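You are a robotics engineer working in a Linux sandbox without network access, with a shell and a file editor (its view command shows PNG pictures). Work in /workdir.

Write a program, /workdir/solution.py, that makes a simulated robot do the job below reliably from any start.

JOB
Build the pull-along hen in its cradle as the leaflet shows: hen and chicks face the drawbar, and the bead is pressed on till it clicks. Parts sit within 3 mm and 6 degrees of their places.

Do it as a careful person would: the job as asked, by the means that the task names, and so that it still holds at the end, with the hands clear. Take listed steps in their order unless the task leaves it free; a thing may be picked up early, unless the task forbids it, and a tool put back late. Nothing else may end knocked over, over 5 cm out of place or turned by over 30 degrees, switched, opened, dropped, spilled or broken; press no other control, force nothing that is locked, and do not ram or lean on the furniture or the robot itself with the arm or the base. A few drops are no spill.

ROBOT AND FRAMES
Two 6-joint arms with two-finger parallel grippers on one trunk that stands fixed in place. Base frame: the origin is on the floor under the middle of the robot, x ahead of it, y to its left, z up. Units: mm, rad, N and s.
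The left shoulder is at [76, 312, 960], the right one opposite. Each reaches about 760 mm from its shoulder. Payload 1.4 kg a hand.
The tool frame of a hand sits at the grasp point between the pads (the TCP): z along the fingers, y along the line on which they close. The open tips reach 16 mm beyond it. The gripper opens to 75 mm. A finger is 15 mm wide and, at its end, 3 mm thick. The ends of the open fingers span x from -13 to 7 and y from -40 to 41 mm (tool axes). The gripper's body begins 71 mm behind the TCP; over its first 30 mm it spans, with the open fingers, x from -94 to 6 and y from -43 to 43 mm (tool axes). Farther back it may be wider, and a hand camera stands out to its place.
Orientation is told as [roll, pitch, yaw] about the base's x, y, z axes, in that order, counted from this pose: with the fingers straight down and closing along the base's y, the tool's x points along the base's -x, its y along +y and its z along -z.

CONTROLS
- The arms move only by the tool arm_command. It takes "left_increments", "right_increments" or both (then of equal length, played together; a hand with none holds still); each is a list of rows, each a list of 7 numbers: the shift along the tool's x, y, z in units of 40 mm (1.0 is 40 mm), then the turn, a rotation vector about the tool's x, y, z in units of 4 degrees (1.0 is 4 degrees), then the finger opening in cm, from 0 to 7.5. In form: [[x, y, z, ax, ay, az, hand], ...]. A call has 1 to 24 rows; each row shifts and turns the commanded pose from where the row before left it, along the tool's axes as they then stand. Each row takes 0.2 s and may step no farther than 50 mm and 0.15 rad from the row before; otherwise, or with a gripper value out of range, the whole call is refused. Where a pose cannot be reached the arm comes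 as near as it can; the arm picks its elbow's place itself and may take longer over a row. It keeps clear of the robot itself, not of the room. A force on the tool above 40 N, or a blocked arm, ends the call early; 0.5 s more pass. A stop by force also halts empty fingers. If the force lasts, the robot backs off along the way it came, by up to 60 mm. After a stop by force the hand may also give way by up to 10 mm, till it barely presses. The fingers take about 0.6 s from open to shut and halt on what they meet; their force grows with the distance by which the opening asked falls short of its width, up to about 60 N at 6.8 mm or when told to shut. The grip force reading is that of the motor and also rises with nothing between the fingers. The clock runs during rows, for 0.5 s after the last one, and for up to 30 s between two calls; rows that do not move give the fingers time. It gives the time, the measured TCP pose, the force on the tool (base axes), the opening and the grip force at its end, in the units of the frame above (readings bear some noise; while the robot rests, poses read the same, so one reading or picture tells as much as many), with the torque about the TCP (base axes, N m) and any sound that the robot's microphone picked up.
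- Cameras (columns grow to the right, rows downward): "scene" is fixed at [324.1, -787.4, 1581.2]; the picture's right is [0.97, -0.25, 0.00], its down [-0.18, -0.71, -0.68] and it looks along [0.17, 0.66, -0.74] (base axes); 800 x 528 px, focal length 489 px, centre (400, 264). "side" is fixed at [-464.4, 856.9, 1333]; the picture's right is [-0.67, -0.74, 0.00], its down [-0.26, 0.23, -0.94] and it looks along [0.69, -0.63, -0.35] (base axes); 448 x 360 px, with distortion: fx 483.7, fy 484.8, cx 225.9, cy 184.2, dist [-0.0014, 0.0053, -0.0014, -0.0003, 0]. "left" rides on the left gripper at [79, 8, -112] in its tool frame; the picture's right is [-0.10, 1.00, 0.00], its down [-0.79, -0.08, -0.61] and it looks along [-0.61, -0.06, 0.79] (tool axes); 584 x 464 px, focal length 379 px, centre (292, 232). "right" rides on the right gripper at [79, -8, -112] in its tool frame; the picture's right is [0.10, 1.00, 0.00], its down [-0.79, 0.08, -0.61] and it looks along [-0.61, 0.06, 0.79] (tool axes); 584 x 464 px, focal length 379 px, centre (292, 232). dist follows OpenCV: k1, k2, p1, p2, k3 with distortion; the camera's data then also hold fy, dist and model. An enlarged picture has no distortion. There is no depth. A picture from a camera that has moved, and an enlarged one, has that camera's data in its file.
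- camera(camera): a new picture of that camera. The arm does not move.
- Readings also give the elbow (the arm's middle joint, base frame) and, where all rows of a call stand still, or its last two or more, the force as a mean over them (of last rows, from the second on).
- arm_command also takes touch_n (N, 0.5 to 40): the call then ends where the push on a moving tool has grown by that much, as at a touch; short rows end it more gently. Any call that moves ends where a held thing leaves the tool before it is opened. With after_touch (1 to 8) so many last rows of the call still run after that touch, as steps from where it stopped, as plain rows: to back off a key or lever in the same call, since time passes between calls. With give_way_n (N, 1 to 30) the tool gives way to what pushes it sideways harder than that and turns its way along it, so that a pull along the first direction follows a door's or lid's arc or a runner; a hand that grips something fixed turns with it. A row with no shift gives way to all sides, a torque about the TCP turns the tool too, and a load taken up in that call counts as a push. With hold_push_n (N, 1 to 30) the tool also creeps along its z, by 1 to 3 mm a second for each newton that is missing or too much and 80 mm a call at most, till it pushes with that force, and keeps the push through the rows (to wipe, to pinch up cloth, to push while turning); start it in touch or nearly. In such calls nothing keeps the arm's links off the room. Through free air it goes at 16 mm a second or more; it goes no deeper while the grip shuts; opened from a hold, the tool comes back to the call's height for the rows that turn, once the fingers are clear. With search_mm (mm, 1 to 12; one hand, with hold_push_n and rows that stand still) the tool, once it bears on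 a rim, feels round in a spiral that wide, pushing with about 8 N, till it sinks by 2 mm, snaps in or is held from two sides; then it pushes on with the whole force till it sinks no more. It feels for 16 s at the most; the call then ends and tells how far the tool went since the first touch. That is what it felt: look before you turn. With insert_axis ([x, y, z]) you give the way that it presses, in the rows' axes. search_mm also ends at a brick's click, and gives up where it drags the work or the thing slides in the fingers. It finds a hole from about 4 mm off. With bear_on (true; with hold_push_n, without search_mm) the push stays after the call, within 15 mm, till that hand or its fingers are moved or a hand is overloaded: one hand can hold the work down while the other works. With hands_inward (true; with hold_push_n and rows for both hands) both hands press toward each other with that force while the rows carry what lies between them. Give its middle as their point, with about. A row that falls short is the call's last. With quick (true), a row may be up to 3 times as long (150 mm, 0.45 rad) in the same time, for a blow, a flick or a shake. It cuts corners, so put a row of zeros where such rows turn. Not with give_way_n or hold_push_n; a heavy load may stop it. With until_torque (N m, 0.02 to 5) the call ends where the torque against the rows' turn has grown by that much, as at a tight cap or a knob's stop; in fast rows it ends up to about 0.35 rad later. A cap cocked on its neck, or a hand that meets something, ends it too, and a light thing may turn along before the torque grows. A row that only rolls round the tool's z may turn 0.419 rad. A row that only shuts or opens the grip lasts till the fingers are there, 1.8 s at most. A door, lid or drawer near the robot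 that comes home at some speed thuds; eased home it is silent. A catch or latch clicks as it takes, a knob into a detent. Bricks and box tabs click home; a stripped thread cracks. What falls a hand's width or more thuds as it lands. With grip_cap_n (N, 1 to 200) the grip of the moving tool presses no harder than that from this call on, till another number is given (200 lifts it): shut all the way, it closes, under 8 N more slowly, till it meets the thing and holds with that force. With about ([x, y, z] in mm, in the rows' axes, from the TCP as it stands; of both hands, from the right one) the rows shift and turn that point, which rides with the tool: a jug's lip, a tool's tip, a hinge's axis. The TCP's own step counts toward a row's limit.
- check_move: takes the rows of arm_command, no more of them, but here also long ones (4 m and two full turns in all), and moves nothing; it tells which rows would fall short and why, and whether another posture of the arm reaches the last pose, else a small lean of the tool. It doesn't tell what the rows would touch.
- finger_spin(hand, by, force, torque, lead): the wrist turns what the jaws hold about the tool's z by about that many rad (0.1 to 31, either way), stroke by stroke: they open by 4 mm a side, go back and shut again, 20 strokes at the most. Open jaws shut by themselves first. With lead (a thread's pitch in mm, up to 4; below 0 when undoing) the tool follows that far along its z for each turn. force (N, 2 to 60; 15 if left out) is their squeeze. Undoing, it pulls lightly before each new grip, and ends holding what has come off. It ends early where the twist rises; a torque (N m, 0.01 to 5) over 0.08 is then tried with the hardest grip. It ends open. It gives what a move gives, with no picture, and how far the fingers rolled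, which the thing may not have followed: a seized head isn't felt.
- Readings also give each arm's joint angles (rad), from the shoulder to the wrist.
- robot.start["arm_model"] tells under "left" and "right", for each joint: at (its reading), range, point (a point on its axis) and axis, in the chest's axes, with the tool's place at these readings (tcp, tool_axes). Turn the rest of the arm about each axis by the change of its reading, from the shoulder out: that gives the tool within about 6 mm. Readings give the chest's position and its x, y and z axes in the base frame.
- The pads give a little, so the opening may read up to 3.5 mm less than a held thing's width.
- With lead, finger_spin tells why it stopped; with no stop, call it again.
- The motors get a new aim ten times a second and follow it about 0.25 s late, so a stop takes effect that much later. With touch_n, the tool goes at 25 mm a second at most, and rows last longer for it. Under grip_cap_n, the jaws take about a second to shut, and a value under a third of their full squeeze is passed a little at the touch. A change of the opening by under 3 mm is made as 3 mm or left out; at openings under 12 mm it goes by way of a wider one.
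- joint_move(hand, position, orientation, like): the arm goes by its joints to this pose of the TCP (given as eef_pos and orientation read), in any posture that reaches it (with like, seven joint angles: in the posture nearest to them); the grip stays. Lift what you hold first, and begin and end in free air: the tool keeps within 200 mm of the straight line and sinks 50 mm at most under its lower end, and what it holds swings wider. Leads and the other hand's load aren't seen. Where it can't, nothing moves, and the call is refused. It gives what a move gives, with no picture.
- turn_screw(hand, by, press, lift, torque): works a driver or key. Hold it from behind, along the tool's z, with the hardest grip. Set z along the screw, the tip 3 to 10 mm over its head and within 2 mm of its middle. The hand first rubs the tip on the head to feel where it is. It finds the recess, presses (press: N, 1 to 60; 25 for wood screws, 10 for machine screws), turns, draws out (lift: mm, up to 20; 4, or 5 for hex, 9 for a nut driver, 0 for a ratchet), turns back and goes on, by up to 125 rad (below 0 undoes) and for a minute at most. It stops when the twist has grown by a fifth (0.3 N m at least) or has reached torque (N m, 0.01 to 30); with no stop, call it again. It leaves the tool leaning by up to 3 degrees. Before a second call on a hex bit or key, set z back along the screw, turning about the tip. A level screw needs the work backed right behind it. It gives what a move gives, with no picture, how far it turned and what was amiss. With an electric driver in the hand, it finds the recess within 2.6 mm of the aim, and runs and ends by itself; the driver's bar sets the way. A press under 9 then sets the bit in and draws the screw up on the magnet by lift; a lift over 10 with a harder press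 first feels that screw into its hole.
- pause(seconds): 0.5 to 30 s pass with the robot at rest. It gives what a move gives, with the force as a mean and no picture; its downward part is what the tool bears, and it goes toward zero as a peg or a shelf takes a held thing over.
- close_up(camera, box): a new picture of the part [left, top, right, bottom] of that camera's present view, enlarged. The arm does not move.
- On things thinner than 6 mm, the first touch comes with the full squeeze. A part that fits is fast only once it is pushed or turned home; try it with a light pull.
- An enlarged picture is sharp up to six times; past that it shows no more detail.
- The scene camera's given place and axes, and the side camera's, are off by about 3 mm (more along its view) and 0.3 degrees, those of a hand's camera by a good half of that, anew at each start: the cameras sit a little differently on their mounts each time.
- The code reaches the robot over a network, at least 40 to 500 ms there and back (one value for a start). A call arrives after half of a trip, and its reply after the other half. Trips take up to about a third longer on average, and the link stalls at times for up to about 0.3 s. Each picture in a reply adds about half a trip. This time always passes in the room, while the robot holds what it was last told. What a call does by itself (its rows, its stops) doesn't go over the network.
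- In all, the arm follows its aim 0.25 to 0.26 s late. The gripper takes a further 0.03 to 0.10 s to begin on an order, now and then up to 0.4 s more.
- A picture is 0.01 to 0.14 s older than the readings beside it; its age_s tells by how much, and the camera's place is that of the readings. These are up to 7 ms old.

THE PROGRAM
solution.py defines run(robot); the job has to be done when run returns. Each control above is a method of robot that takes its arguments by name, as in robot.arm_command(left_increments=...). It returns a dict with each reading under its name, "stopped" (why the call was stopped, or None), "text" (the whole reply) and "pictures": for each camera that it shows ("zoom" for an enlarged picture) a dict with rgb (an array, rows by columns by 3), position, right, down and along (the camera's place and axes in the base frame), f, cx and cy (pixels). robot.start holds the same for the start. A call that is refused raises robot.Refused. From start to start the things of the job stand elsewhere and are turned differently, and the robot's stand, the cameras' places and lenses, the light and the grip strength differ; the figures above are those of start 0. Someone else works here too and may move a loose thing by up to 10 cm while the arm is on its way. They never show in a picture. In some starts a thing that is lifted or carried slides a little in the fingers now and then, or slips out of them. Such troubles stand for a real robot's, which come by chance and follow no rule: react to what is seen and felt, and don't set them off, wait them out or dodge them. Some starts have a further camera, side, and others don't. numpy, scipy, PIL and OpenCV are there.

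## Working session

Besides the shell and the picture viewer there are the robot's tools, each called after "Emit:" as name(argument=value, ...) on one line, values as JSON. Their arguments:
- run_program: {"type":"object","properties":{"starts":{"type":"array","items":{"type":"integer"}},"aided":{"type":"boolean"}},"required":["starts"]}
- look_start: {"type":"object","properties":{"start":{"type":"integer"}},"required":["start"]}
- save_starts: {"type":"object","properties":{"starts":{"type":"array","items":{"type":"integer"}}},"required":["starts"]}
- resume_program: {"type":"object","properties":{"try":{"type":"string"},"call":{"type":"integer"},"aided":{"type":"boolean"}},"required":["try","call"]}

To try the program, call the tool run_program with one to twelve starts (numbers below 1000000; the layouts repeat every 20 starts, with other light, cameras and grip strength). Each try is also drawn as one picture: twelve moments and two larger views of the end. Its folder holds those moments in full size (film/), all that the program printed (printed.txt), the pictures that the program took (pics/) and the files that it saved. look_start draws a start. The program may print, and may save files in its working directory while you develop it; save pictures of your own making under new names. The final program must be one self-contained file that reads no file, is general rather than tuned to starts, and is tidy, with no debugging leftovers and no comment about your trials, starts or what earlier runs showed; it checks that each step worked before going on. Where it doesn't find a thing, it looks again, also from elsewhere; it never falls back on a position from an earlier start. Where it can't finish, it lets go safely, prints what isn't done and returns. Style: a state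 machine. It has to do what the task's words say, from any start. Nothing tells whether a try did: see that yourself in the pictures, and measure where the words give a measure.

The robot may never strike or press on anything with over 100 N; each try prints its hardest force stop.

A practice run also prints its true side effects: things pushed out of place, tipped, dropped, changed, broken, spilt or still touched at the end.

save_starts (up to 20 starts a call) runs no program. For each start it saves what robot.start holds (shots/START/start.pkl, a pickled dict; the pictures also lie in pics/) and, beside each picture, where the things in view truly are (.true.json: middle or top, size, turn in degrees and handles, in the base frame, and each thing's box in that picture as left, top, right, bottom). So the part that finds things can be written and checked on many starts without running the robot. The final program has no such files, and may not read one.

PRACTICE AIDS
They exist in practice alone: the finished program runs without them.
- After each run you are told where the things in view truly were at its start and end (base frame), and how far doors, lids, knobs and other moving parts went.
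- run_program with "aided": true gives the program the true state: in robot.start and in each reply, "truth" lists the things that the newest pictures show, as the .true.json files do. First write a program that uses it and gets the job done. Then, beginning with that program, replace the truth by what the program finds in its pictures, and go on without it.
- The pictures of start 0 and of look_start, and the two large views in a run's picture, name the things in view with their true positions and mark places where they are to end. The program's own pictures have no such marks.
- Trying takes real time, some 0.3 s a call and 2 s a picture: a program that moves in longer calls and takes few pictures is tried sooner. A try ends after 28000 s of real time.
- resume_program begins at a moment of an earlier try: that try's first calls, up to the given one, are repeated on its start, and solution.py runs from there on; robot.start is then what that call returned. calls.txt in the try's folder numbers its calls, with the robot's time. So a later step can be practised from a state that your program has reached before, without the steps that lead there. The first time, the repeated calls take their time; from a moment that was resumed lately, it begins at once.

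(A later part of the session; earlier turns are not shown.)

```bash
cd /workdir && sed -n 1,340p src/m_job.py
```

```text
# ---------------------------------------------------------------- fitting a part

GRIP_FORCE, PAD_GIVE = 45.0, 1.7
ENTRY, HOME, GENTLE = 4.6, 1.6, 3.0
ON_GRIP = np.array([1.3, 0.7, 1.3])
IN_HAND, SEATED = spread([0.6, 0.3, 0.6], [0.6, 1.5, 0.6]), spread(0.4, 1.0)
ASIDES = 0.9 * np.array([(0, 0), (0, 0), (1, 0), (-1, 0), (0, 1), (0, -1)])
FORCES = (1.5, 3, 5, 8, 12, 17, 22, 27, 32)
SIDEWAYS_FORCE, SLIDING_FORCE = 12.0, 5.0


class Fitting:
    """The part in a hand on its way into a seat. Its progress is told in mm short of home."""

    def __init__(self, cell, part, move):
        self.cell, self.part, self.arm, self.seat = cell, part, move.arm, move.seat
        likeness = nearest_likeness(part.kind, move.pose)
        part.put(self.arm, part.local @ inv(likeness), IN_HAND)
        final, out = move.pose @ inv(likeness), self.seat.local_out
        self.stop, self.lean = final[:3, 3] @ out, final[:3, :3]
        self.hover = self.seat.depth + HOVER
        self.front = out * (part.shape.points @ out).min()
        self.planned_hold, self.force = part.local, 0.0
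        self.tries, self.guesses, self.lead = 0, 0, np.zeros(2)
        self.across = np.eye(3)[self.seat.local_out == 0]
        self.observed, self.backed, self.rest = False, not self.seat.hold, cell.chassis.local
        self.arm.heard = ""

    def aim(self, short):
        """The tool's pose with the part so far short of home."""
        aside = (ASIDES[self.guesses] + self.lead) @ self.across
        return self.seat.pose @ frame(short * self.seat.local_out + aside, self.lean) @ inv(self.part.local)

    @property
    def tip(self):
        """The end of the part that goes in first, in the tool's frame."""
        return place(self.part.local, self.front)

    @property
    def mouth(self):
        return place(self.seat.pose, self.front + self.seat.depth * self.seat.local_out)

    @property
    def short(self):
        return self.seat.misfit(self.part.pose)[0]

    @property
    def slid(self):
        mm, degrees = apart(inv(self.planned_hold), inv(self.part.local))
        return mm > 3 or degrees > 7

    @property
    def arrived(self):
        if self.part.kind == "bead":
            return "snap" in self.arm.heard or "click" in self.arm.heard
        return self.short < self.stop + (1.5 if self.stop or self.seat is not self.seat.whole else 0.7)

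    def watch(self):
        """Looks at the part and its seat; also with the fixed cameras after a miss, or while a hand's cannot."""
        names, blind = [self.arm.side, self.arm.other.side], not self.cell.cameras[self.arm.side].covers(self.mouth)
        if self.tries or blind or not self.observed or self.arm.other.pressing:
            names += onlookers(self.cell, self.mouth, [self.part])
        self.part.loosen(IN_HAND / 2)
        if blind:
            self.cell.look(names[:1], [self.part])
        marks = [thing for thing in self.cell.riding_on(self.seat.host) if thing.kind in FEATHERS and self.part.kind in FEATHERS]
        if self.cell.look(names, [*stack(self.seat.host), *marks, self.part], self.mouth)[-1] is False:
            raise Missing(self.part)

    def settle(self, short, within):
        """Brings the part so far short of home, and within so many mm of its line."""
        self.arm.settle(self.aim(short), within + 2 * np.abs(self.seat.local_out), self.tip, self.seat.pose[:3, :3])

    def advance(self, step, force):
        """Pushes the part on, and tells how far it went."""
        before, self.force = self.short, force
        self.arm.press(self.aim(max(before - step, self.stop - 0.8)), -force * self.seat.out, self.tip, pace=2.5)
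        self.seat.host.jostle()
        return before - self.short

    def note_miss(self):
        """Aims against the way the part went astray or, if the pictures show none, a little to one side."""
        astray = self.across @ place(inv(self.seat.pose), self.part.pose[:3, 3]) - ASIDES[self.guesses]
        self.tries += 1
        if np.linalg.norm(astray) > 1:
            self.lead = np.clip(self.lead - 0.4 * astray, -1, 1)
        else:
            self.guesses += 1

    def ease(self):
        """Lets a chassis that has been tipped sink back, so that it does not fling the part off when that is let go."""
        chassis = self.cell.chassis
        for _ in range(3):
            if apart(self.rest, chassis.local)[1] > 1:
                self.arm.go(chassis.parent.pose @ self.rest @ inv(chassis.pose) @ self.arm.pose, pace=2.5, pressing=True)
                chassis.loosen(chassis.wander)
                self.cell.look([*self.cell.arms], stack(self.seat.host), self.mouth)


# ---------------------------------------------------------------- the job

MOST_SETBACKS, MOST_GRASPS = 8, 9


class State(Enum):
    SURVEY = auto()
    CHOOSE = auto()
    REACH = auto()
    GRASP = auto()
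    EXAMINE = auto()
    DRAG = auto()
    SLIDE = auto()
    ROUTE = auto()
    APPROACH = auto()
    LINE_UP = auto()
    ENTER = auto()
    PUSH = auto()
    RELEASE = auto()
    CHECK = auto()
    TAMP = auto()
    SQUEEZE = auto()
    INSPECT = auto()
    RECOVER = auto()
    SEARCH = auto()
    PUT_DOWN = auto()
    FINISH = auto()
    DONE = auto()


class Verdict(Enum):
    GOOD = auto()
    AMISS = auto()
    GONE = auto()


PRESSED_BY = {"pin": State.TAMP, "wing": State.SQUEEZE}
LOCKED_BY = {"wheel": "pin", "bar": "bead"}


class Job:
    """The state machine: each state is a method of the same name, which gives the next state."""

    def __init__(self, robot):
        self.cell = Cell(robot)
        self.seats = unpack(self.cell)
        self.setbacks, self.grasps, self.inspections = Counter(), Counter(), 0
        self.doubted, self.dragged = set(), set()
        self.seat = self.part = self.move = self.fitting = self.attempt = None
        self.suspect = self.vouched = None

    def run(self, state=State.SURVEY):
        while state is not State.DONE:
            try:
                state = getattr(self, state.name.lower())()
            except (Setback, self.cell.robot.Refused, ArithmeticError, LookupError, ValueError) as trouble:
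                print(f"{state.name}: {trouble}")
                self.setbacks[self.seat] += 1
                self.suspect = getattr(trouble, "thing", self.suspect)
                if self.attempt:
                    self.attempt[0].mishaps += [self.attempt[1]] * (4 if isinstance(trouble, Impasse) else 1)
                state = State.RECOVER if self.setbacks[self.seat] < MOST_SETBACKS + 4 else State.DONE
        left = [seat.name for seat in self.seats if not seat.done]
        print("Not done: " + ", ".join(left) if left else "The hen is built.")

    @property
    def held(self):
        return next((thing for thing in self.cell.things if thing.holder), None)

    def survey(self):
        """Finds the things, and learns the errors of both arms from them."""
        cell, scene = self.cell, self.cell.cameras["scene"]
        roots = [thing for thing in cell.things if thing.parent is None]
        for shot in itertools.chain([(scene, scene.view(cell.robot.start["pictures"]["scene"]))], overviews(cell)):
            if shot[0].parent:
                take_bearings(cell, shot)
            for thing in roots:
                if not thing.found and (thing.kind in FIXTURES or shot[0].parent):
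                    find(cell, shot, thing)
        return State.CHOOSE

    def best_move(self, parts):
        """The part that is easiest to bring to the seat, and what to do with it first."""
        relays = [seat.perch for seat in self.seats
                  if seat.kind == self.seat.kind and seat.kind in PERCHES and not (seat.part or seat.perch.part)]
        for least in (0.4, -1.0, -2.5):
            best, chosen = Move(), None
            for part in parts:
                move = Routes(self.cell, part, least).first_move(self.seat, relays, best.cost)
                if move.cost < best.cost:
                    best, chosen = move, part
            if chosen:
                return chosen, best
        return None, None

    def choose(self):
        """Takes up the leaflet's next seat."""
        seat = next((seat for seat in self.seats if not seat.done), None)
        if seat is not self.seat:
            for arm in self.cell.arms.values():
                arm.mishaps.clear()
        self.seat, self.fitting, self.attempt = seat, None, None
        if self.setbacks[seat] >= MOST_SETBACKS:
            return State.FINISH
        if seat is None:
            return State.INSPECT
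        self.suspect = next((thing for thing in self.cell.things if not thing.found), None)
        if self.suspect:
            return State.SEARCH
        if seat in self.doubted:
            self.doubted.remove(seat)
            self.part = seat.part
            return State.CHECK
        if seat.part and (seat.kind == "pin" or seat.kind == "wing" and self.setbacks[seat] % 4 < 3):
            self.part = seat.part
            return PRESSED_BY[seat.kind]
        spare = [thing for thing in self.cell.things
                 if thing.kind == seat.kind and not (thing.seat and thing.seat in self.seats)]
        begun = [thing for thing in spare if not thing.seat or thing.seat.whole in self.seats]
        parts = [seat.part] if seat.part else begun or spare
        tray, fallen = parts[0].parent, parts[0].fallen and not parts[0].seat
        self.cell.depth = max(LEAFLET_FRONT, fallen * (place(parts[0].pose, parts[0].shape.points)[:, 0].max() + 12))
        self.part, self.move = self.best_move(parts)
        if self.part is None and fallen:
            self.part = parts[0]
            return State.SLIDE
        if self.part is None and tray and tray.kind in TRAY_LAYOUT and tray not in self.dragged:
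            self.part, self.move = dragging_move(self.cell, parts[0])
        if self.part is None:
            raise Setback(f"there is no way to bring the {seat.name}")
        return State.REACH

    def grasp_pose(self, back=0.0):
        return self.part.pose @ self.move.grip @ frame(-back * Z)

    def sight(self):
        """Looks at the part that is about to be taken. One that a search has just vouched for may show badly."""
        arm, nodes = self.move.arm, stack(self.part)
        seen = self.cell.look([arm.side] + [arm.other.side] * bool(self.part.holder), nodes)
        if seen[-1] is False and nodes[seen.index(False)] is not self.vouched:
            raise Missing(nodes[seen.index(False)])

    def reach(self):
        """Brings the open hand before the part, wherever that is."""
        cell, part, arm = self.cell, self.part, self.move.arm
        if part.holder:
            travel(cell, part.holder, self.move.meeting)
        self.attempt = arm, self.grasp_pose()
        set_opening(cell, arm, self.move.width + TAKING_PLAY)
        travel(cell, arm, self.grasp_pose(BACK_OFF), short=45)
        expected = part.pose
        self.sight()
        if apart(expected, part.pose)[0] > 12 and not part.holder:
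            return State.CHOOSE
        travel(cell, arm, self.grasp_pose(BACK_OFF))
        if part.seat and part.seat.hold and not hold_down(cell, arm.other, -part.seat.hold, [self.grasp_pose(), arm.pose]):
            raise Impasse("there is no room to hold the chassis down")
        return State.GRASP

    def grasp(self):
        """Closes on the part, frees it from its place or the other hand, and sees how it is held."""
        cell, part, arm = self.cell, self.part, self.move.arm
        giver, part.handled = part.holder, True
        self.grasps[self.seat] += 1
        self.setbacks[self.seat] += self.grasps[self.seat] > MOST_GRASPS
        for _ in range(3):
            arm.settle(self.grasp_pose(BACK_OFF - 8), (3, 2, 4))
            self.sight()
            if apart(arm.pose, self.grasp_pose(BACK_OFF - 8))[0] < 7:
                break
        arm.escape = -BACK_OFF * self.grasp_pose()[:3, 2]
        arm.go(self.grasp_pose(12), pace=6)
        arm.go(self.grasp_pose(3), pace=5)
        arm.settle(self.grasp_pose(), ON_GRIP)
        arm.shut(GRIP_FORCE)
        self.vouched = None
        if self.misheld:
            raise Setback(f"the {part.kind} is not held as planned")
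        if self.move.drag is not None:
            return State.DRAG
        arm.escape = None if giver else way_out(part.seat, part.pose)
        seat, pose, taken = part.seat, part.pose, arm.pose
        part.jostle()
        part.unseat()
        part.put(arm, inv(self.move.grip), spread(1, 3))
        if seat is self.seat and not seat.hold and seat.entered(pose) and self.setbacks[seat] % 3:
            likeness = nearest_likeness(part.kind, inv(seat.pose) @ pose)
            self.fitting = Fitting(cell, part, Move(arm=arm, seat=seat, pose=likeness))
            self.fitting.watch()
            self.fitting.advance(0.0, FORCES[0])
            return State.PUSH
        if giver:
            giver.escape = -BACK_OFF * giver.pose[:3, 2]
            giver.spread_to(giver.gap + PAD_GIVE + LEAVING_PLAY)
        arm.get_clear()
        arm.other.get_clear()
        if seat and arm.gap > 3 and self.misheld and not self.stays(seat.host):
            arm.go(taken, pace=4, pressing=True)
            arm.escape = -BACK_OFF * taken[:3, 2]
            seat.receive(part, SHIFTED)
            raise Setback(f"the {part.kind} has jammed in its place")
        if cell.look([arm.side] + [arm.other.side] * bool(giver), [part]) == [False]:
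            raise Missing(part)
        return State.EXAMINE if part.fallen and not (giver or seat) else State.ROUTE

    def examine(self):
        """Sees afresh how the part lies in the hand."""
        part = self.held
        arm, finding = part.holder, study(self.cell, part, [part.pose])
        if finding and finding.sureness > LIKELY:
            part.put(arm, inv(arm.pose) @ finding.pose, spread(1.5, 3))
            self.cell.look([arm.side, arm.other.side], [part], finding.pivot[:3, 3], part.shape.radius + 30)
        return State.ROUTE

    @property
    def misheld(self):
        return abs(self.move.arm.gap + PAD_GIVE - self.move.width) > 2.5

    def stays(self, host):
        """Whether the pictures show a host where it was."""
        before = host.pose
        return self.cell.look([self.move.arm.side], [host]) != [False] and apart(before, host.pose)[0] < 4

    def drag(self):
        """Moves a tray a little by the part in the fingers."""
        arm, tray = self.move.arm, self.part.parent
        self.dragged.add(tray)
        start = arm.pose
        for share in np.linspace(0.1, 1, 10):
            arm.go(between(start, self.move.drag @ start, share), pace=5)
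        arm.pressing = True
        arm.relax()
        done = arm.pose @ inv(start)
        at = self.part.pose[:3, 3]
        tray.put(None, frame(place(done, at) * [1, 1, 0], turn(Z, yaw_of(done))) @ frame(at * [-1, -1, 0]) @ tray.pose, on_table(4, 2))
        arm.spread_to(arm.gap + PAD_GIVE + TAKING_PLAY)
        arm.escape = -BACK_OFF * arm.pose[:3, 2]
        arm.get_clear()
        self.sight()
```

```bash
cd /workdir && sed -n 340,670p src/m_job.py
```

```text
        self.sight()
        return State.CHOOSE

    def slide(self):
        """Draws a fallen part that cannot be gripped along under the fingertips."""
        cell, part = self.cell, self.part
        self.setbacks[self.seat] += 1
        arm, pose, shift = best_slide(cell, part)
        self.move, self.attempt = Move(arm=arm, grip=inv(part.pose) @ pose), (arm, pose)
        come_to_bear(cell, arm, pose)
        self.sight()
        pose, tip = frame(self.grasp_pose()[:3, 3], pose[:3, :3]), fingertip(pose)
        arm.settle(shifted(pose, 4 * Z), (1.5, 1.5, 2), tip, np.eye(3))
        for share in np.linspace(0, 1, 6):
            arm.press(shifted(pose, share * shift), -SLIDING_FORCE * Z, tip)
        part.put(None, towed(part, place(pose, tip), shift)[-1] @ part.pose, STILL)
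        arm.get_clear()
        self.suspect = part
        return State.SEARCH

    def route(self):
        """Chooses the next move by how the part lies in the hand."""
        self.held.holder.other.get_clear()
        self.part, self.move = self.best_move([self.held])
        if self.part is None or self.setbacks[self.seat] >= MOST_SETBACKS:
            self.setbacks[self.seat] += 1
            return State.PUT_DOWN
        return State.APPROACH if self.move.grip is None else State.REACH

    def approach(self):
        """Brings the part before its seat, with the other hand's camera watching."""
        cell, arm = self.cell, self.move.arm
        fitting = self.fitting = Fitting(cell, self.part, self.move)
        self.attempt = arm, fitting.aim(fitting.stop)
        travel(cell, arm, fitting.aim(fitting.hover), short=20)
        own = unit(cell.cameras[arm.side].pose[:3, 3] - fitting.mouth)
        fitting.observed = post_observer(cell, arm.other, fitting.mouth, [self.part, fitting.seat.host],
                                         [own, fitting.seat.out + 0.5 * own],
                                         work=[fitting.aim(fitting.hover), fitting.aim(fitting.stop)])
        fitting.watch()
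        if fitting.slid:
            return State.ROUTE
        travel(cell, arm, fitting.aim(fitting.hover))
        return State.LINE_UP

    def line_up(self):
        """Corrects the hand until the pictures agree that the part is before the seat."""
        fitting = self.fitting
        arm, seat = fitting.arm, fitting.seat
        for _ in range(3):
            aim = fitting.aim(fitting.hover)
            fitting.settle(fitting.hover, 1.5)
            fitting.watch()
            if fitting.slid:
                return State.ROUTE
            if strides(aim, fitting.aim(fitting.hover)) < 2.5:
                break
        if not fitting.backed and hold_down(self.cell, arm.other, seat.hold, [arm.pose, fitting.aim(fitting.stop)]):
            fitting.backed = True
            fitting.watch()
        return State.ENTER

    def enter(self):
        """Puts the part in by the first few mm, or draws it back to try a little to one side.

        A seat that leans away at the first touch is followed once.
        """
        fitting = self.fitting
        arm, seat = fitting.arm, fitting.seat
        arm.escape, start = (ENTRY + HOVER) * seat.out, seat.depth + 2.5
        arm.go(fitting.aim(start), pace=4)
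        for _ in range(2):
            fitting.settle(start, 0.65)
            mouth = fitting.mouth
            fitting.advance(fitting.short - seat.depth + ENTRY, 2.0 * abs(seat.hold))
            fitting.watch()
            if seat.entered(self.part.pose):
                return State.PUSH
            if (mouth - fitting.mouth) @ seat.out < 2 or fitting.slid:
                break
            start = fitting.short
        fitting.note_miss()
        arm.get_clear()
        self.part.loosen(SLID / 4)
        if fitting.tries == 3:
            self.cell.recalibrate()
        if fitting.tries == len(ASIDES):
            raise Setback(f"the {seat.kind} does not go in")
        return State.LINE_UP

    def push(self):
        """Pushes no harder than it takes to bring the part home."""
        fitting = self.fitting
        most = GENTLE if not fitting.backed else FORCES[-1] if fitting.seat.local_out[2] else SIDEWAYS_FORCE
        for force in (force for force in FORCES if force <= most):
            while not fitting.arrived and fitting.advance(4.0, force) > 1.2:
                pass
            if fitting.arrived:
                fitting.watch()
                if fitting.arrived or fitting.slid:
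                    break
        return State.RELEASE

    def release(self):
        fitting, part = self.fitting, self.part
        arm, seat, short = fitting.arm, fitting.seat, max(fitting.short, 0)
        if fitting.force > GENTLE:
            arm.press(arm.pose, -GENTLE / 2 * seat.out, fitting.tip)
        fitting.ease()
        arm.spread_to(arm.gap + PAD_GIVE + LEAVING_PLAY)
        arm.escape, arm.pressing = -BACK_OFF * arm.pose[:3, 2], False
        seat.receive(part, SEATED, short)
        part.loosen(spread(0.5 + 0.5 * short * np.abs(seat.local_out), 1.5 + 2.5 * np.abs(seat.local_out)))
        arm.get_clear()
        seat.host.jostle()
        if part.kind == "bead" and not fitting.arrived:
            raise Setback("the bead did not click")
        return State.CHECK

    def judge(self, seat, names):
        """Looks how the part in a seat sits; None if the pictures do not tell."""
        seen = self.cell.look(names, stack(seat.part), seat.middle, max(WINDOW, seat.part.shape.radius + 15))[-1]
        if not seen:
            return None if seen is None else Verdict.GONE
        short, aside, degrees = seat.misfit(seat.part.pose)
        loose = 1 if seat is seat.whole else 3
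        excess, doubt = short - loose * HOME, doubt_between(seat.part, seat.host, seat.pose)
        depth_doubt, turn_doubt = (np.sqrt(seat.local_out @ doubt[k:k + 3, k:k + 3] @ seat.local_out) for k in (0, 3))
        if depth_doubt > max(0.6, abs(excess) / 1.5) or seat.kind in FEATHERS and turn_doubt > 1.5 * DEGREE:
            return None
        return Verdict.GOOD if excess < 0 and aside < 2.2 * loose and degrees < 4.5 * loose else Verdict.AMISS

    def views_of(self, seat):
        """Cameras that may show the part in a seat, the handiest first."""
        cell = self.cell
        yield [*cell.arms]
        yield onlookers(cell, seat.middle, [seat.part])
        for arm in cell.arms.values():
            arm.get_clear()
        for arm in sorted(cell.arms.values(), key=lambda arm: np.linalg.norm(arm.chain.foot - seat.middle)):
            if post_observer(cell, arm, seat.middle, [seat.part], [seat.out]):
                yield [arm.side]

    def check(self):
        """Sees how the part sits now that it has been let go; a bad finding takes a second opinion."""
        seat, fitting, self.fitting = self.part.seat, self.fitting, None
        if fitting and seat is self.seat and seat.kind in PRESSED_BY and seat.misfit(self.part.pose)[0] > HOME:
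            return PRESSED_BY[seat.kind]
        verdicts = []
        for names in self.views_of(seat):
            verdicts += filter(None, [self.judge(seat, names)])
            if Verdict.GOOD in verdicts or verdicts.count(Verdict.AMISS) > 1:
                break
        for arm in self.cell.arms.values():
            arm.get_clear()
        if Verdict.GOOD in verdicts or not verdicts:
            seat.done = seat is seat.whole
            return State.CHOOSE
        if self.locked(seat):
            self.setbacks[seat] = MOST_SETBACKS
        elif Verdict.AMISS not in verdicts:
            raise Missing(self.part)
        raise Setback(f"the {seat.name} does not sit well")

    def locked(self, seat):
        """Whether later parts keep this one from being taken up again."""
        later = [other for other in self.seats[self.seats.index(seat.whole) + 1:] if other.part]
        return any(other.host is seat.part or LOCKED_BY.get(seat.kind) == other.kind
                   and np.linalg.norm(other.middle - seat.middle) < 40 for other in later)

    def tamp(self):
        """Presses a pin home with shut fingertips."""
        cell, pin, seat = self.cell, self.part, self.seat

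        def head():
            return place(pin.pose, PIN_LENGTH * Z)

        plans = []
        for arm in (arm for arm in cell.arms.values() if arm.escape is None):
            other = arm.other
            pose, cost = bearing_pose(cell, arm, [head()], [other.pose if other.pressing else other.pose_at(PARKED)])
            if pose is not None and (other.pressing or holding_pose(cell, other, seat.hold, [pose]) is not None):
                plans.append((cost, arm, pose))
        if not plans:
            raise Setback("there is no room to press the pin home")
        _, arm, pose = min(plans, key=lambda plan: plan[0])
        self.attempt = arm, pose
        come_to_bear(cell, arm, pose)
        if not arm.other.pressing and not hold_down(cell, arm.other, seat.hold, [pose]):
            raise Impasse("there is no room to hold the chassis down")
        cell.look([arm.side], stack(seat.host))
        pin.loosen(SEATED)
        cell.look([arm.side], [pin], head(), 25)
        tip, axes = fingertip(pose), pose[:3, :3]
        for slack in np.linspace(1.8, 3.0, 6):
            pose = frame(head() - axes @ tip, axes)
            arm.settle(shifted(pose, 2.5 * Z), (0.8, 0.8, 1.5), tip, np.eye(3))
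            arm.press(pose, -GENTLE * Z, tip)
            cell.look([arm.side], [pin], head(), 25)
            if np.linalg.norm((place(arm.pose, tip) - head())[:2]) < slack:
                break
        short = max(seat.misfit(pin.pose)[0], 0)
        sunk = bear_down(arm, frame(head() - axes @ tip, axes), short)
        seat.receive(pin, SEATED, max(short - sunk, 0))
        pin.loosen(spread([0, 0, 3], 0))
        arm.get_clear()
        seat.host.jostle()
        return State.CHECK

    def squeeze(self):
        """Presses the wings home between the fingers, across the hen."""
        cell, seat = self.cell, self.seat
        hen = seat.host
        wings = [other for other in self.seats if other.kind == "wing" and other.part]
        flanks = np.array([flank(hen, wings, side) for side in (1, -1)])
        (high, low), now = flanks.T[0] * [1, -1], flanks.T[1] * [1, -1]
        middle = (high + low + now.sum()) / 4
        grips = squeezing_grips(middle, high - low)
        obstacles = cell.obstacles([wing.part for wing in wings] + [hen])
        opening = 2 * np.abs(now - middle).max() + TAKING_PLAY
        plans = [(*best_grip(grips, [Stop(arm, grips, hen.pose[None], 0, 0 * Z, opening - high + low, obstacles, 0.4)])[:2], arm)
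                 for arm in cell.arms.values()]
        cost, grip, arm = min(plans, key=lambda plan: plan[0])
        if np.isinf(cost):
            raise Setback("there is no way to press the wings on")
        for each in cell.arms.values():
            each.get_clear()
        self.part, self.move = hen, Move(cost, arm, grips.frames[grip])
        self.attempt = arm, self.grasp_pose()
        set_opening(cell, arm, opening)
        travel(cell, arm, self.grasp_pose(BACK_OFF + 10))
        self.sight()
        arm.escape = -(BACK_OFF + 10) * arm.pose[:3, 2]
        arm.go(self.grasp_pose(5), pace=6)
        arm.settle(self.grasp_pose(), ON_GRIP)
        arm.shut(GRIP_FORCE)
        arm.spread_to(arm.gap + PAD_GIVE + TAKING_PLAY)
        for wing in wings:
            wing.receive(wing.part, SEATED)
            wing.part.loosen(spread([2, 0, 0], 0))
        arm.get_clear()
        hen.jostle()
        self.part = seat.part
        return State.CHECK

    def inspect(self):
        """Looks over the finished toy; whatever is amiss is taken up again."""
        self.inspections += 1
        if self.inspections > 2:
            return State.FINISH
        cell = self.cell
        for side, y in (("left", 90), ("right", -90)):
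            post_observer(cell, cell.arms[side], place(cell.chassis.pose, (0, y, 40)), [cell.chassis], [Z], (280, 400))
        for seat in self.seats:
            seat.part.loosen(SEATED / 2 + spread(0, 2.0 * np.abs(seat.local_out)))
            nearest = "left" if seat.middle[1] > cell.chassis.pose[1, 3] else "right"
            verdict = (self.judge(seat, [nearest]) or self.judge(seat, [cell.arms[nearest].other.side])
                       or self.judge(seat, onlookers(cell, seat.middle, [seat.part])))
            if verdict in (Verdict.AMISS, Verdict.GONE):
                seat.done = False
                self.doubted.add(seat)
        return State.CHOOSE if self.doubted else State.FINISH

    def recover(self):
        """Gets both hands clear after a setback, and finds out what they still hold."""
        cell, part, fitting = self.cell, self.held, self.fitting
        if part and part.holder.gap < 3:
            self.suspect = part
            part.put(None, part.pose, STILL)
            part.found, part = False, None
        if part and fitting and fitting.arm.escape is not None and fitting.short < fitting.seat.depth - 3:
            self.suspect = None
            return State.RELEASE
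        for arm in sorted(cell.arms.values(), key=lambda arm: arm.pressing):
            if arm.opening == 0 and arm.gap > 3 and not (part and part.holder is arm):
                arm.spread_to(arm.gap + PAD_GIVE + TAKING_PLAY)
            arm.get_clear()
        self.fitting = None
        if self.setbacks[self.seat] >= MOST_SETBACKS:
            return State.PUT_DOWN if part else State.FINISH
        if part and self.suspect is part and self.setbacks[self.seat] % 3 == 0:
            return State.PUT_DOWN
        if part:
            suspect, self.suspect = self.suspect, None
            return State.EXAMINE if suspect is part else State.ROUTE
        return State.SEARCH if self.suspect else State.CHOOSE

    def search(self):
        """Finds a lost thing. A part may turn out to be in the seat that it came from, or was bound for."""
        cell, thing, self.suspect = self.cell, self.suspect, None
        thing = thing.parent if thing is cell.chassis else thing
        seat, before = thing.seat, thing.pose
        near = np.minimum(place(before, thing.shape.middle), [np.inf, np.inf, CHASSIS_TOP]) if before[0, 3] > TRUNK_FRONT else None
        if seat:
            seat.done = False
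        thing.unseat()
        thing.found, thing.fallen = False, thing.handled
        if not search_for(cell, thing, near, seat):
            self.setbacks[self.seat] += 3
            raise Setback(f"the {thing.kind} is nowhere to be seen")
        for seat in (seat for seat in (thing.origin, self.seat) if seat and seat.kind == thing.kind):
            short, aside, degrees = seat.misfit(thing.pose)
            if short < seat.depth and aside < 4 and degrees < 12 and not (thing.seat or seat.part):
                seat.receive(thing, SHIFTED, short)
                self.doubted |= {seat} & {self.seat}
        self.vouched = thing if apart(before, thing.pose)[0] < 3 else None
        return State.CHOOSE

    def put_down(self):
        """Lays the held part on the table, to take it anew or to leave it there."""
        part = self.held
        arm = part.holder
        pose = laying_pose(self.cell, part)
        travel(self.cell, arm, shifted(pose, 25 * Z))
        arm.go(pose, pace=5)
        arm.spread_to(arm.gap + PAD_GIVE + TAKING_PLAY)
        part.put(None, part.pose, STILL)
        part.origin, self.suspect, arm.escape = None, part, 50 * Z
        arm.get_clear()
        return State.SEARCH if self.setbacks[self.seat] < MOST_SETBACKS else State.FINISH

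    def finish(self):
        for arm in self.cell.arms.values():
            park(self.cell, arm)
        return State.DONE


def run(robot):
    Job(robot).run()
```

```bash
cd /workdir && cat src/j_route.py
```

```text
# ---------------------------------------------------------------- the kit

PERCHES = {"wheel": 12.0, "pin": 15.0, "wing": 8.0}
SHORTS = {"pin": (0, 4, 6, 8), "wing": (0, 3, 6, 8)}


class Seat:
    """A place for a part on its host. The part leaves it along out, after depth mm.

    Where working at it would roll the chassis, hold tells on which side to press the chassis down.
    """

    def __init__(self, name, kind, host, at, out, depth, hold=0):
        self.name, self.kind, self.host, self.local = name, kind, host, frame(at)
        self.local_out, self.depth, self.hold = out, depth, hold
        self.shorts = SHORTS.get(kind, (0,))
        self.whole, self.part, self.done = self, None, False

    @cached_property
    def perch(self):
        """The outer end of the seat, where a part can wait for a better grip or the other hand."""
        short = PERCHES[self.kind]
        perch = Seat(self.name, self.kind, self.host, self.local[:3, 3] + short * self.local_out,
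                     self.local_out, self.depth - short, self.hold)
        perch.shorts, perch.whole = (0,), self
        return perch

    @property
    def pose(self):
        return self.host.pose @ self.local

    @property
    def middle(self):
        return place(self.pose, SHAPES[self.kind].middle)

    @property
    def out(self):
        return self.host.pose[:3, :3] @ self.local_out

    def receive(self, part, play, short=0.0):
        part.put(self.host, shifted(self.local, short * self.local_out), play)
        part.seat, self.part = self, part

    def way_from(self, poses):
        """The shift that takes a part from some pose in this seat to just outside it."""
        short = (poses[..., :3, 3] - self.pose[:3, 3]) @ self.out
        return np.multiply.outer(np.maximum(self.depth - short, 0) + HOVER, self.out)

    def variants(self, leaning):
        """Poses in which a part may be let go here, and their costs."""
        leans = [(np.eye(3), 0.0)]
        if leaning:
            leans += [(turn(side * axis, 2.5), 2.5) for axis in np.eye(3) for side in (1, -1)]
        found = [(shifted(self.pose @ frame(R=lean), self.out * short) @ likeness, 2 * np.sqrt(short) + cost)
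                 for short in self.shorts for lean, cost in leans for likeness in likenesses(self.kind)]
        return map(np.array, zip(*found))

    def entered(self, pose):
        short, aside, _ = self.misfit(pose)
        return short < self.depth - 2.2 and aside < 2.5

    def misfit(self, pose):
        """How far a part at some pose is short of this seat and beside it (mm), and turned (degrees)."""
        relative = inv(self.pose) @ pose
        step = offset(np.eye(4), relative @ inv(nearest_likeness(self.kind, relative)))
        turned = np.cross(step[3:], self.local_out) if self.kind in ROUND else step[3:]
        return (step[:3] @ self.local_out, np.linalg.norm(np.cross(step[:3], self.local_out)),
                np.linalg.norm(turned) / DEGREE)


def way_out(seat, pose):
    return 20 * Z if seat is None else seat.way_from(pose)


def leaflet(chassis, hen):
    """The seats in the leaflet's order."""
    corners = [(f"{end} {name}", side, y) for end, y in zip(("rear", "front"), AXLES[::-1])
               for name, side in (("right", 1), ("left", -1))]
    return [
        *(Seat(name + " wheel", "wheel", chassis, (41.3 * side, y, AXLE_HEIGHT), side * X, 43.6)
          for name, side, y in corners),
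        *(Seat(name + " linchpin", "pin", chassis, (PIN_HOLE * side, y, -23.7), Z, 21, -side)
          for name, side, y in corners),
        Seat("drawbar", "bar", chassis, (0, POST, 0), Z, 20),
        Seat("bead", "bead", chassis, (0, POST, 10.1), Z, 10),
        Seat("hen", "hen", chassis, (0, HEN_SLOT, 0), Z, 16),
        *(Seat(name + " wing", "wing", hen, (15.6 * side, np.mean(PEGS), PEG_HEIGHT), side * X, 14.3, side)
          for name, side in (("right", 1), ("left", -1))),
        *(Seat(kind + " feather", kind, hen, (0, *FEATHER_SOCKETS[kind]), Z, 14.3) for kind in ("blue", "orange", "teal")),
        Seat("comb", "comb", hen, (0, *COMB_SOCKET), Z, 11),
        *(Seat(name + " chick", "chick", chassis, (0, y, 0), Z, 15.6)
          for name, y in zip(("first", "second", "third"), CHICK_SLOTS)),
    ]


# For each tray: the kind of each part, its place, and how deep it stands in the tray.
TRAY_LAYOUT = {
    "tray1": [("wheel", (x, y, 32.5), 12.5) for x in (0, 70) for y in (0, -94)]
             + [("pin", (-75, y, 6), 11) for y in (25, -23, -71, -119)],
    "tray2": [("hen", (0.8, -6.3, 21.9), 16), ("teal", (-74.1, 77.5, 21.9), 14),
              ("orange", (-74.1, 9.5, 21.9), 14), ("blue", (-74.2, -57.8, 21.9), 14),
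              ("comb", (-149.1, 69.2, 21.9), 11)]
             + [("wing", (-149.3, y, 24.4), 16) for y in (4.8, -71.2)]
             + [("chick", (-219.3, y, 21.9), 15.6) for y in (65, -3, -71.1)],
}
CHASSIS_TOP, IN_SLOT = 796.7, spread(0.5, 1.5)


def unpack(cell):
    """Enters the kit's things in the cell, not yet found, and gives the leaflet's seats."""
    cradle = cell.add("cradle", None, frame(CHASSIS_TOP * Z), STILL)
    cell.chassis = cell.add("chassis", cradle, frame(), spread([0.7, 0.7, 0.05], [0.02, 0.02, 0.15]))
    for name, layout in TRAY_LAYOUT.items():
        tray = cell.add(name, None, frame(TABLE * Z), STILL)
        for kind, at, depth in layout:
            Seat("tray", kind, tray, at, Z, depth).receive(cell.add(kind, tray, frame(), IN_SLOT), IN_SLOT)
    for kind in ("bar", "bead"):
        cell.add(kind, None, frame(TABLE * Z), STILL)
    for thing in cell.things:
        thing.found = thing.handled = thing.parent is not None
    return leaflet(cell.chassis, next(thing for thing in cell.things if thing.kind == "hen"))


# ---------------------------------------------------------------- choosing routes

RELAY_COST, HANDOVER_COST, UNHELD_COST, FAIR_COST = 6.0, 5.0, 6.0, 13.0


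@lru_cache(None)
def hand_as_obstacle(gap):
    return Obstacles(hand_bodies(np.eye(4), gap))


def room_between_hands(relative, giver_widths, taker_widths):
    """Clearance while one hand comes in and the other leaves; relative is the taker seen from the giver."""
    room = np.zeros(len(relative))
    for width in np.unique(np.round(giver_widths)):
        chosen = np.round(giver_widths) == width
        tools, shut = relative[chosen], taker_widths[chosen] - 1.5
        holding, leaving = hand_as_obstacle(width - 1.5), hand_as_obstacle(width + LEAVING_PLAY)
        room[chosen] = least_room(
            [(holding, tools, shut)]
            + [(holding, tools @ frame(-back * Z), shut + 1.5 + TAKING_PLAY) for back in (0, 12, BACK_OFF)]
            + [(leaving, frame(back * Z) @ tools, shut) for back in (0, 12, BACK_OFF)], 1.5)
    return room


class Move:
    """The next thing to do with a part, and the cost of the whole route that it begins.

    The arm takes the part with this grip: where it lies, or from the other hand, which first goes to
    the meeting pose. With no grip, the arm holds the part and leaves it at this pose in the seat.
    With a drag, the part only serves as a handle to move its tray by that much.
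    """

    def __init__(self, cost=np.inf, arm=None, grip=None, width=None, meeting=None, seat=None, pose=None, drag=None):
        self.cost, self.arm, self.grip, self.width = cost, arm, grip, width
        self.meeting, self.seat, self.pose, self.drag = meeting, seat, pose, drag


def draw(costs, count):
    """Numbers drawn at random, the cheap ones more often."""
    odds = np.exp((costs.min() - costs) / 2)
    return np.random.default_rng(len(costs)).choice(len(costs), count, p=odds / odds.sum())


def grip_pairs(holds, wanted, kind):
    """Pairs of grips that leave each other room: the hold's number, the other grip, its width, their cost."""
    turns = likenesses(kind)
    picks = np.c_[draw(holds.costs, 15000), draw(wanted.costs, 15000)[::-1], draw(np.zeros(len(turns)), 15000)]
    hold, want, twin = np.unique(picks, axis=0).T
    grips, cost = turns[twin] @ wanted.frames[want], holds.costs[hold] + wanted.costs[want]
    relative = np.linalg.inv(holds.frames)[hold] @ grips
    palms = hand_balls(relative, 0 * cost)[:, PALM]
    good = np.nonzero(hand_as_obstacle(30).clearance(palms[:, ::2], BULK_ROOM + 6) > BULK_ROOM + 5)[0]
    good = good[np.argsort(cost[good])[:4000]]
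    room = room_between_hands(relative[good], holds.widths[hold[good]], wanted.widths[want[good]])
    cost[good] += 8 * np.exp(-room / 2.5)
    good = good[room > 1.5]
    return hold[good], grips[good], wanted.widths[want[good]], cost[good]


def handovers(giver, holds, wanted, kind, obstacles, most):
    """The best moves by which the other hand gets a wanted grip, by the number of the giver's hold."""
    found = {}
    if not (len(holds.costs) and len(wanted.costs)):
        return found
    hold, grips, widths, costs = grip_pairs(holds, wanted, kind)
    if not len(costs):
        return found
    random = np.random.default_rng(0)
    tools = frames(random.uniform([380, -160, 830], [480, 120, 930], (15000, 3)),
                   Rotation.random(15000, random_state=0).as_matrix())
    effort = strain(giver, tools) + (tools[:, 2, 3] - 830) / 90 + np.where(tools[:, 2, 2] < 0.3, 0, np.inf)
    at, pair = draw(2 * effort, 60000), draw(costs, 60000)
    takers = tools[at] @ (np.linalg.inv(holds.frames)[hold] @ grips)[pair]
    cost = costs[pair] + effort[at] + strain(giver.other, takers) + HANDOVER_COST
    fresh = (k for k in np.argsort(cost)[:np.isfinite(cost).sum()] if hold[pair[k]] not in found)
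    for k in itertools.islice(fresh, 5 * most + 300):
        hands = [(giver, tools[at[k]]), (giver.other, takers[k])]
        if between_balls(*(bulk_balls(*hand) for hand in hands)) > BULK_ROOM and all(
                obstacles.clearance(balls, 20) > 15 and room_at_trunk(balls[:len(HAND)]) > 15
                for balls in (arm_balls(arm, T @ frame(-back * Z), 50) for arm, T in hands for back in (0, 70))):
            found[hold[pair[k]]] = Move(cost[k], giver.other, grips[pair[k]], widths[pair[k]], tools[at[k]])
            if len(found) == most:
                break
    return found


class Routes:
    """Works out how a part can get to a seat, with things as they stand."""

    def __init__(self, cell, part, least):
        self.cell, self.part, self.least = cell, part, least
        self.grips = grips_for(part.kind, part.fallen)
        self.obstacles, self.holder, self.stops = cell.obstacles(cell.riding_on(part)), part.holder, {}
        if self.holder:
            self.hold = Grips([inv(part.local)], [self.holder.gap + 1.5], [0.0])

    def taking(self, arm, seat):
        """With no seat, the part is taken where it is."""
        if (arm, seat) not in self.stops:
            pose, home = (seat.pose, seat) if seat else (self.part.pose, self.part.seat)
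            self.stops[arm, seat] = Stop(arm, self.grips, pose @ likenesses(self.part.kind), 0,
                                         way_out(home, pose), TAKING_PLAY, self.obstacles, self.least)
        return self.stops[arm, seat]

    def leaving(self, arm, seat, grips):
        if (arm, seat, grips) not in self.stops:
            poses, costs = seat.variants(leaning=grips is not self.grips)
            self.stops[arm, seat, grips] = Stop(arm, grips, poses, costs, seat.way_from(poses), LEAVING_PLAY,
                                                self.obstacles, self.least)
        return self.stops[arm, seat, grips]

    def unheld(self, arm, seat, side, tool):
        """Whether work at a seat leaves the other hand no room to hold the chassis down, where it should."""
        return bool(seat and seat.hold) and holding_pose(self.cell, arm.other, side * seat.hold, [tool]) is None

    def carried(self, source, seat, limit):
        """The best way for one arm to take the part and leave it in a seat."""
        best = Move(limit)
        for arm in self.cell.arms.values():
            if self.holder is arm and source is None:
                grips, stops = self.hold, [self.leaving(arm, seat, self.hold)]
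            elif (source or not self.holder) and np.isfinite(self.taking(arm, source).cost).any():
                grips, stops = self.grips, [self.taking(arm, source), self.leaving(arm, seat, self.grips)]
            else:
                continue
            cost, grip, chosen = best_grip(grips, stops, best.cost)
            if np.isinf(cost):
                continue
            poses, tool = [stop.poses[k] for stop, k in zip(stops, chosen)], grips.frames[grip]
            cost += UNHELD_COST * self.unheld(arm, seat, 1, poses[-1] @ tool)
            if cost < best.cost and len(stops) == 1:
                best = Move(cost, arm, seat=seat, pose=inv(seat.pose) @ poses[0])
            elif cost < best.cost and not self.unheld(arm, source or self.part.seat, -1, poses[0] @ tool):
                best = Move(cost, arm, likenesses(self.part.kind)[chosen[0]] @ tool, grips.widths[grip])
        return best if best.arm else Move()

    def relayed(self, relay, seat, limit):
        """The same by way of another seat."""
        onward = self.carried(relay, seat, limit - RELAY_COST)
        if not onward.arm:
            return Move()
        move = self.carried(None, relay, limit - RELAY_COST - onward.cost)
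        move.cost += onward.cost + RELAY_COST
        return move

    def passed(self, giver, seat, count):
        """The same from hand to hand, so many times."""
        kind = self.part.kind
        holds = self.hold if self.holder else self.taking(giver, None).workable()
        if not len(holds.costs):
            return Move()
        taker = giver.other if count % 2 else giver
        wanted = self.leaving(taker, seat, self.grips).workable()
        for _ in range(count - 1):
            taker = taker.other
            back = handovers(taker, self.grips, wanted, kind, self.obstacles, 120)
            wanted = Grips(self.grips.frames[[*back]], self.grips.widths[[*back]], [*map(cost_of, back.values())])
        for hold, move in handovers(giver, holds, wanted, kind, self.obstacles, 1).items():
            if self.holder:
                return move
            return Move(move.cost, giver, likenesses(kind)[holds.origins[hold]] @ holds.frames[hold], holds.widths[hold])
        return Move()

    def first_move(self, seat, relays, limit=np.inf):
        """Longer routes are only looked into while no short one comes at a fair cost."""
        givers = [self.holder] if self.holder else self.cell.arms.values()
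        best = self.carried(None, seat, limit)
        for relay in relays:
            if best.cost > FAIR_COST:
                best = min(best, self.relayed(relay, seat, min(best.cost, limit)), key=cost_of)
        for count in (1, 2, 3):
            if min(best.cost, limit) > FAIR_COST + count * HANDOVER_COST:
                best = min([best] + [self.passed(giver, seat, count) for giver in givers], key=cost_of)
        return best


def cost_of(move):
    return move.cost


def flank(hen, wings, side):
    """How far one side of the hen stands out with its wing home, and how far it does now."""
    for seat in wings:
        if seat.hold == side:
            home = abs(seat.local[0, 3]) + seat.part.shape.points[:, 0].max()
            return home, home + seat.misfit(seat.part.pose)[0]
    return HEN_FLANK, HEN_FLANK


def squeezing_grips(middle, width):
    """Grips across the hen, in its frame, that bear on the wings and pass clear of the pegs and the head."""
    pegs = np.array([(0, y, PEG_HEIGHT) for y in PEGS])
    tools = np.array([frame(pegs.mean(0) + (middle, y, z), tool_axes(slanted(angle), side * X)) @ frame([0, 0, 6 - TIP])
                      for y in range(-20, 21, 4) for z in range(0, 13, 3) for angle in range(180, 361, 6)
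                      for side in (1, -1)])
    x, _, z = np.moveaxis([place(inv(tool), pegs) for tool in tools], -1, 0)
    back, front, _, _ = finger_at(z)
    room = np.max([z - TIP, x - front, 0.74 * (back - x)], 0).min(1)
    pads = (tools @ [0, 0, TIP - 6, 1])[:, 1:3] - pegs.mean(0)[1:]
    cost = np.linalg.norm(pads, axis=1) / 5 + 8 * np.exp(-(room - 3.5) / 1.5)
    palms = hand_balls(tools, np.zeros(len(tools)))[:, PALM]
    good = (room > 5.5) & (Obstacles([(SHAPES["hen"], np.eye(4))]).clearance(palms, 12) > 9)
    return Grips(tools[good], np.full(good.sum(), width), cost[good])


def laying_pose(cell, part):
    """A tool pose that lays the held part on a free place of the table, as flat as may be."""
    arm, random, count = part.holder, np.random.default_rng(0), 6000
    tools = frames(random.uniform([390, -260, 0], [450, 120, 0], (count, 3)),
                   Rotation.random(count, random_state=0).as_matrix())
    hand = hand_balls(tools, np.full(count, arm.gap + PAD_GIVE + TAKING_PLAY))
    heights = (tools @ part.local)[:, 2] @ np.c_[part.shape.sparse, np.ones(len(part.shape.sparse))].T
    tools[:, 2, 3] = TABLE + 1 - np.minimum(heights.min(1), (hand[..., 2] - hand[..., 3]).min(1) - 2)
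    cost = strain(arm, tools, 25 * Z) + tools[:, 2, 3] + heights.max(1) / 2 + heights.mean(1) / 2
    obstacles = cell.obstacles([part])
    for k in np.argsort(cost)[:min(200, np.isfinite(cost).sum())]:
        around = np.r_[place(tools[k] @ part.local, part.shape.middle)[:2], TABLE + 10]
        if (obstacles.coarse.query(around)[0] > part.shape.radius + 25
                and obstacles.clearance(hand_balls(shifted(tools[k], 6 * Z), arm.gap + 2 * TAKING_PLAY)) > 5):
            return tools[k]
    raise Setback(f"there is no room to lay the {part.kind} down")


DRAG_LENGTH = 44.0


def towed(thing, at, shift):
    """How a thing on a flat top moves, in ten steps, while a point of it is drawn along."""
    middle, motions = place(thing.pose, thing.shape.middle), [np.eye(4)]
    inertia = np.sum(np.ptp(thing.shape.points, axis=0) ** 2) / 12
    for here in at + np.outer(range(10), shift / 10):
        lever = (here - place(motions[-1], middle)) * [1, 1, 0]
        spin = np.cross(lever, shift / 10) / (lever @ lever + inertia)
        motions.append(frame(here + shift / 10, rot(spin)) @ frame(-here) @ motions[-1])
    return np.array(motions[1:])


def dragging_move(cell, part):
    """Another part by which to drag the tray to where this one can be taken, and the move that does so."""
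    tray, base = part.parent, part.parent.base
    middle = place(tray.pose, tray.shape.middle)
    arm = min(cell.arms.values(), key=lambda arm: np.linalg.norm(arm.chain.foot - middle))
    obstacles = cell.obstacles(cell.riding_on(tray))

    def holds(thing):
        return Routes(cell, thing, 0.4).taking(arm, None).workable()

    def effort(drag):
        tray.base = drag @ base
        room = obstacles.coarse.query(place(tray.pose, tray.shape.sparse))[0].min()
        cost, tray.base = holds(part).costs.min(initial=np.inf) if room > 8 else np.inf, base
        return cost

    best = None, Move()
    for handle in cell.riding_on(tray)[1:]:
        grips, at = holds(handle), handle.pose[:3, 3]
        for angle in range(75, 286, 15) if len(grips.costs) else ():
            half, most, drag = towed(tray, at, turn(Z, angle) @ (DRAG_LENGTH * X))[[4, 7, 9]]
            tools = handle.pose @ likenesses(handle.kind)[grips.origins] @ grips.frames
            cost = grips.costs + strain(arm, drag @ tools)
            k = cost.argmin()
            cost = cost[k] + effort(most) + effort(drag)
            if cost < best[1].cost and obstacles.clearance(hand_balls(np.array([half, drag]) @ tools[k], np.full(2, 30)), 9).min() > 8:
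                best = handle, Move(cost, arm, inv(handle.pose) @ tools[k], grips.widths[k], drag=drag)
    return best
```

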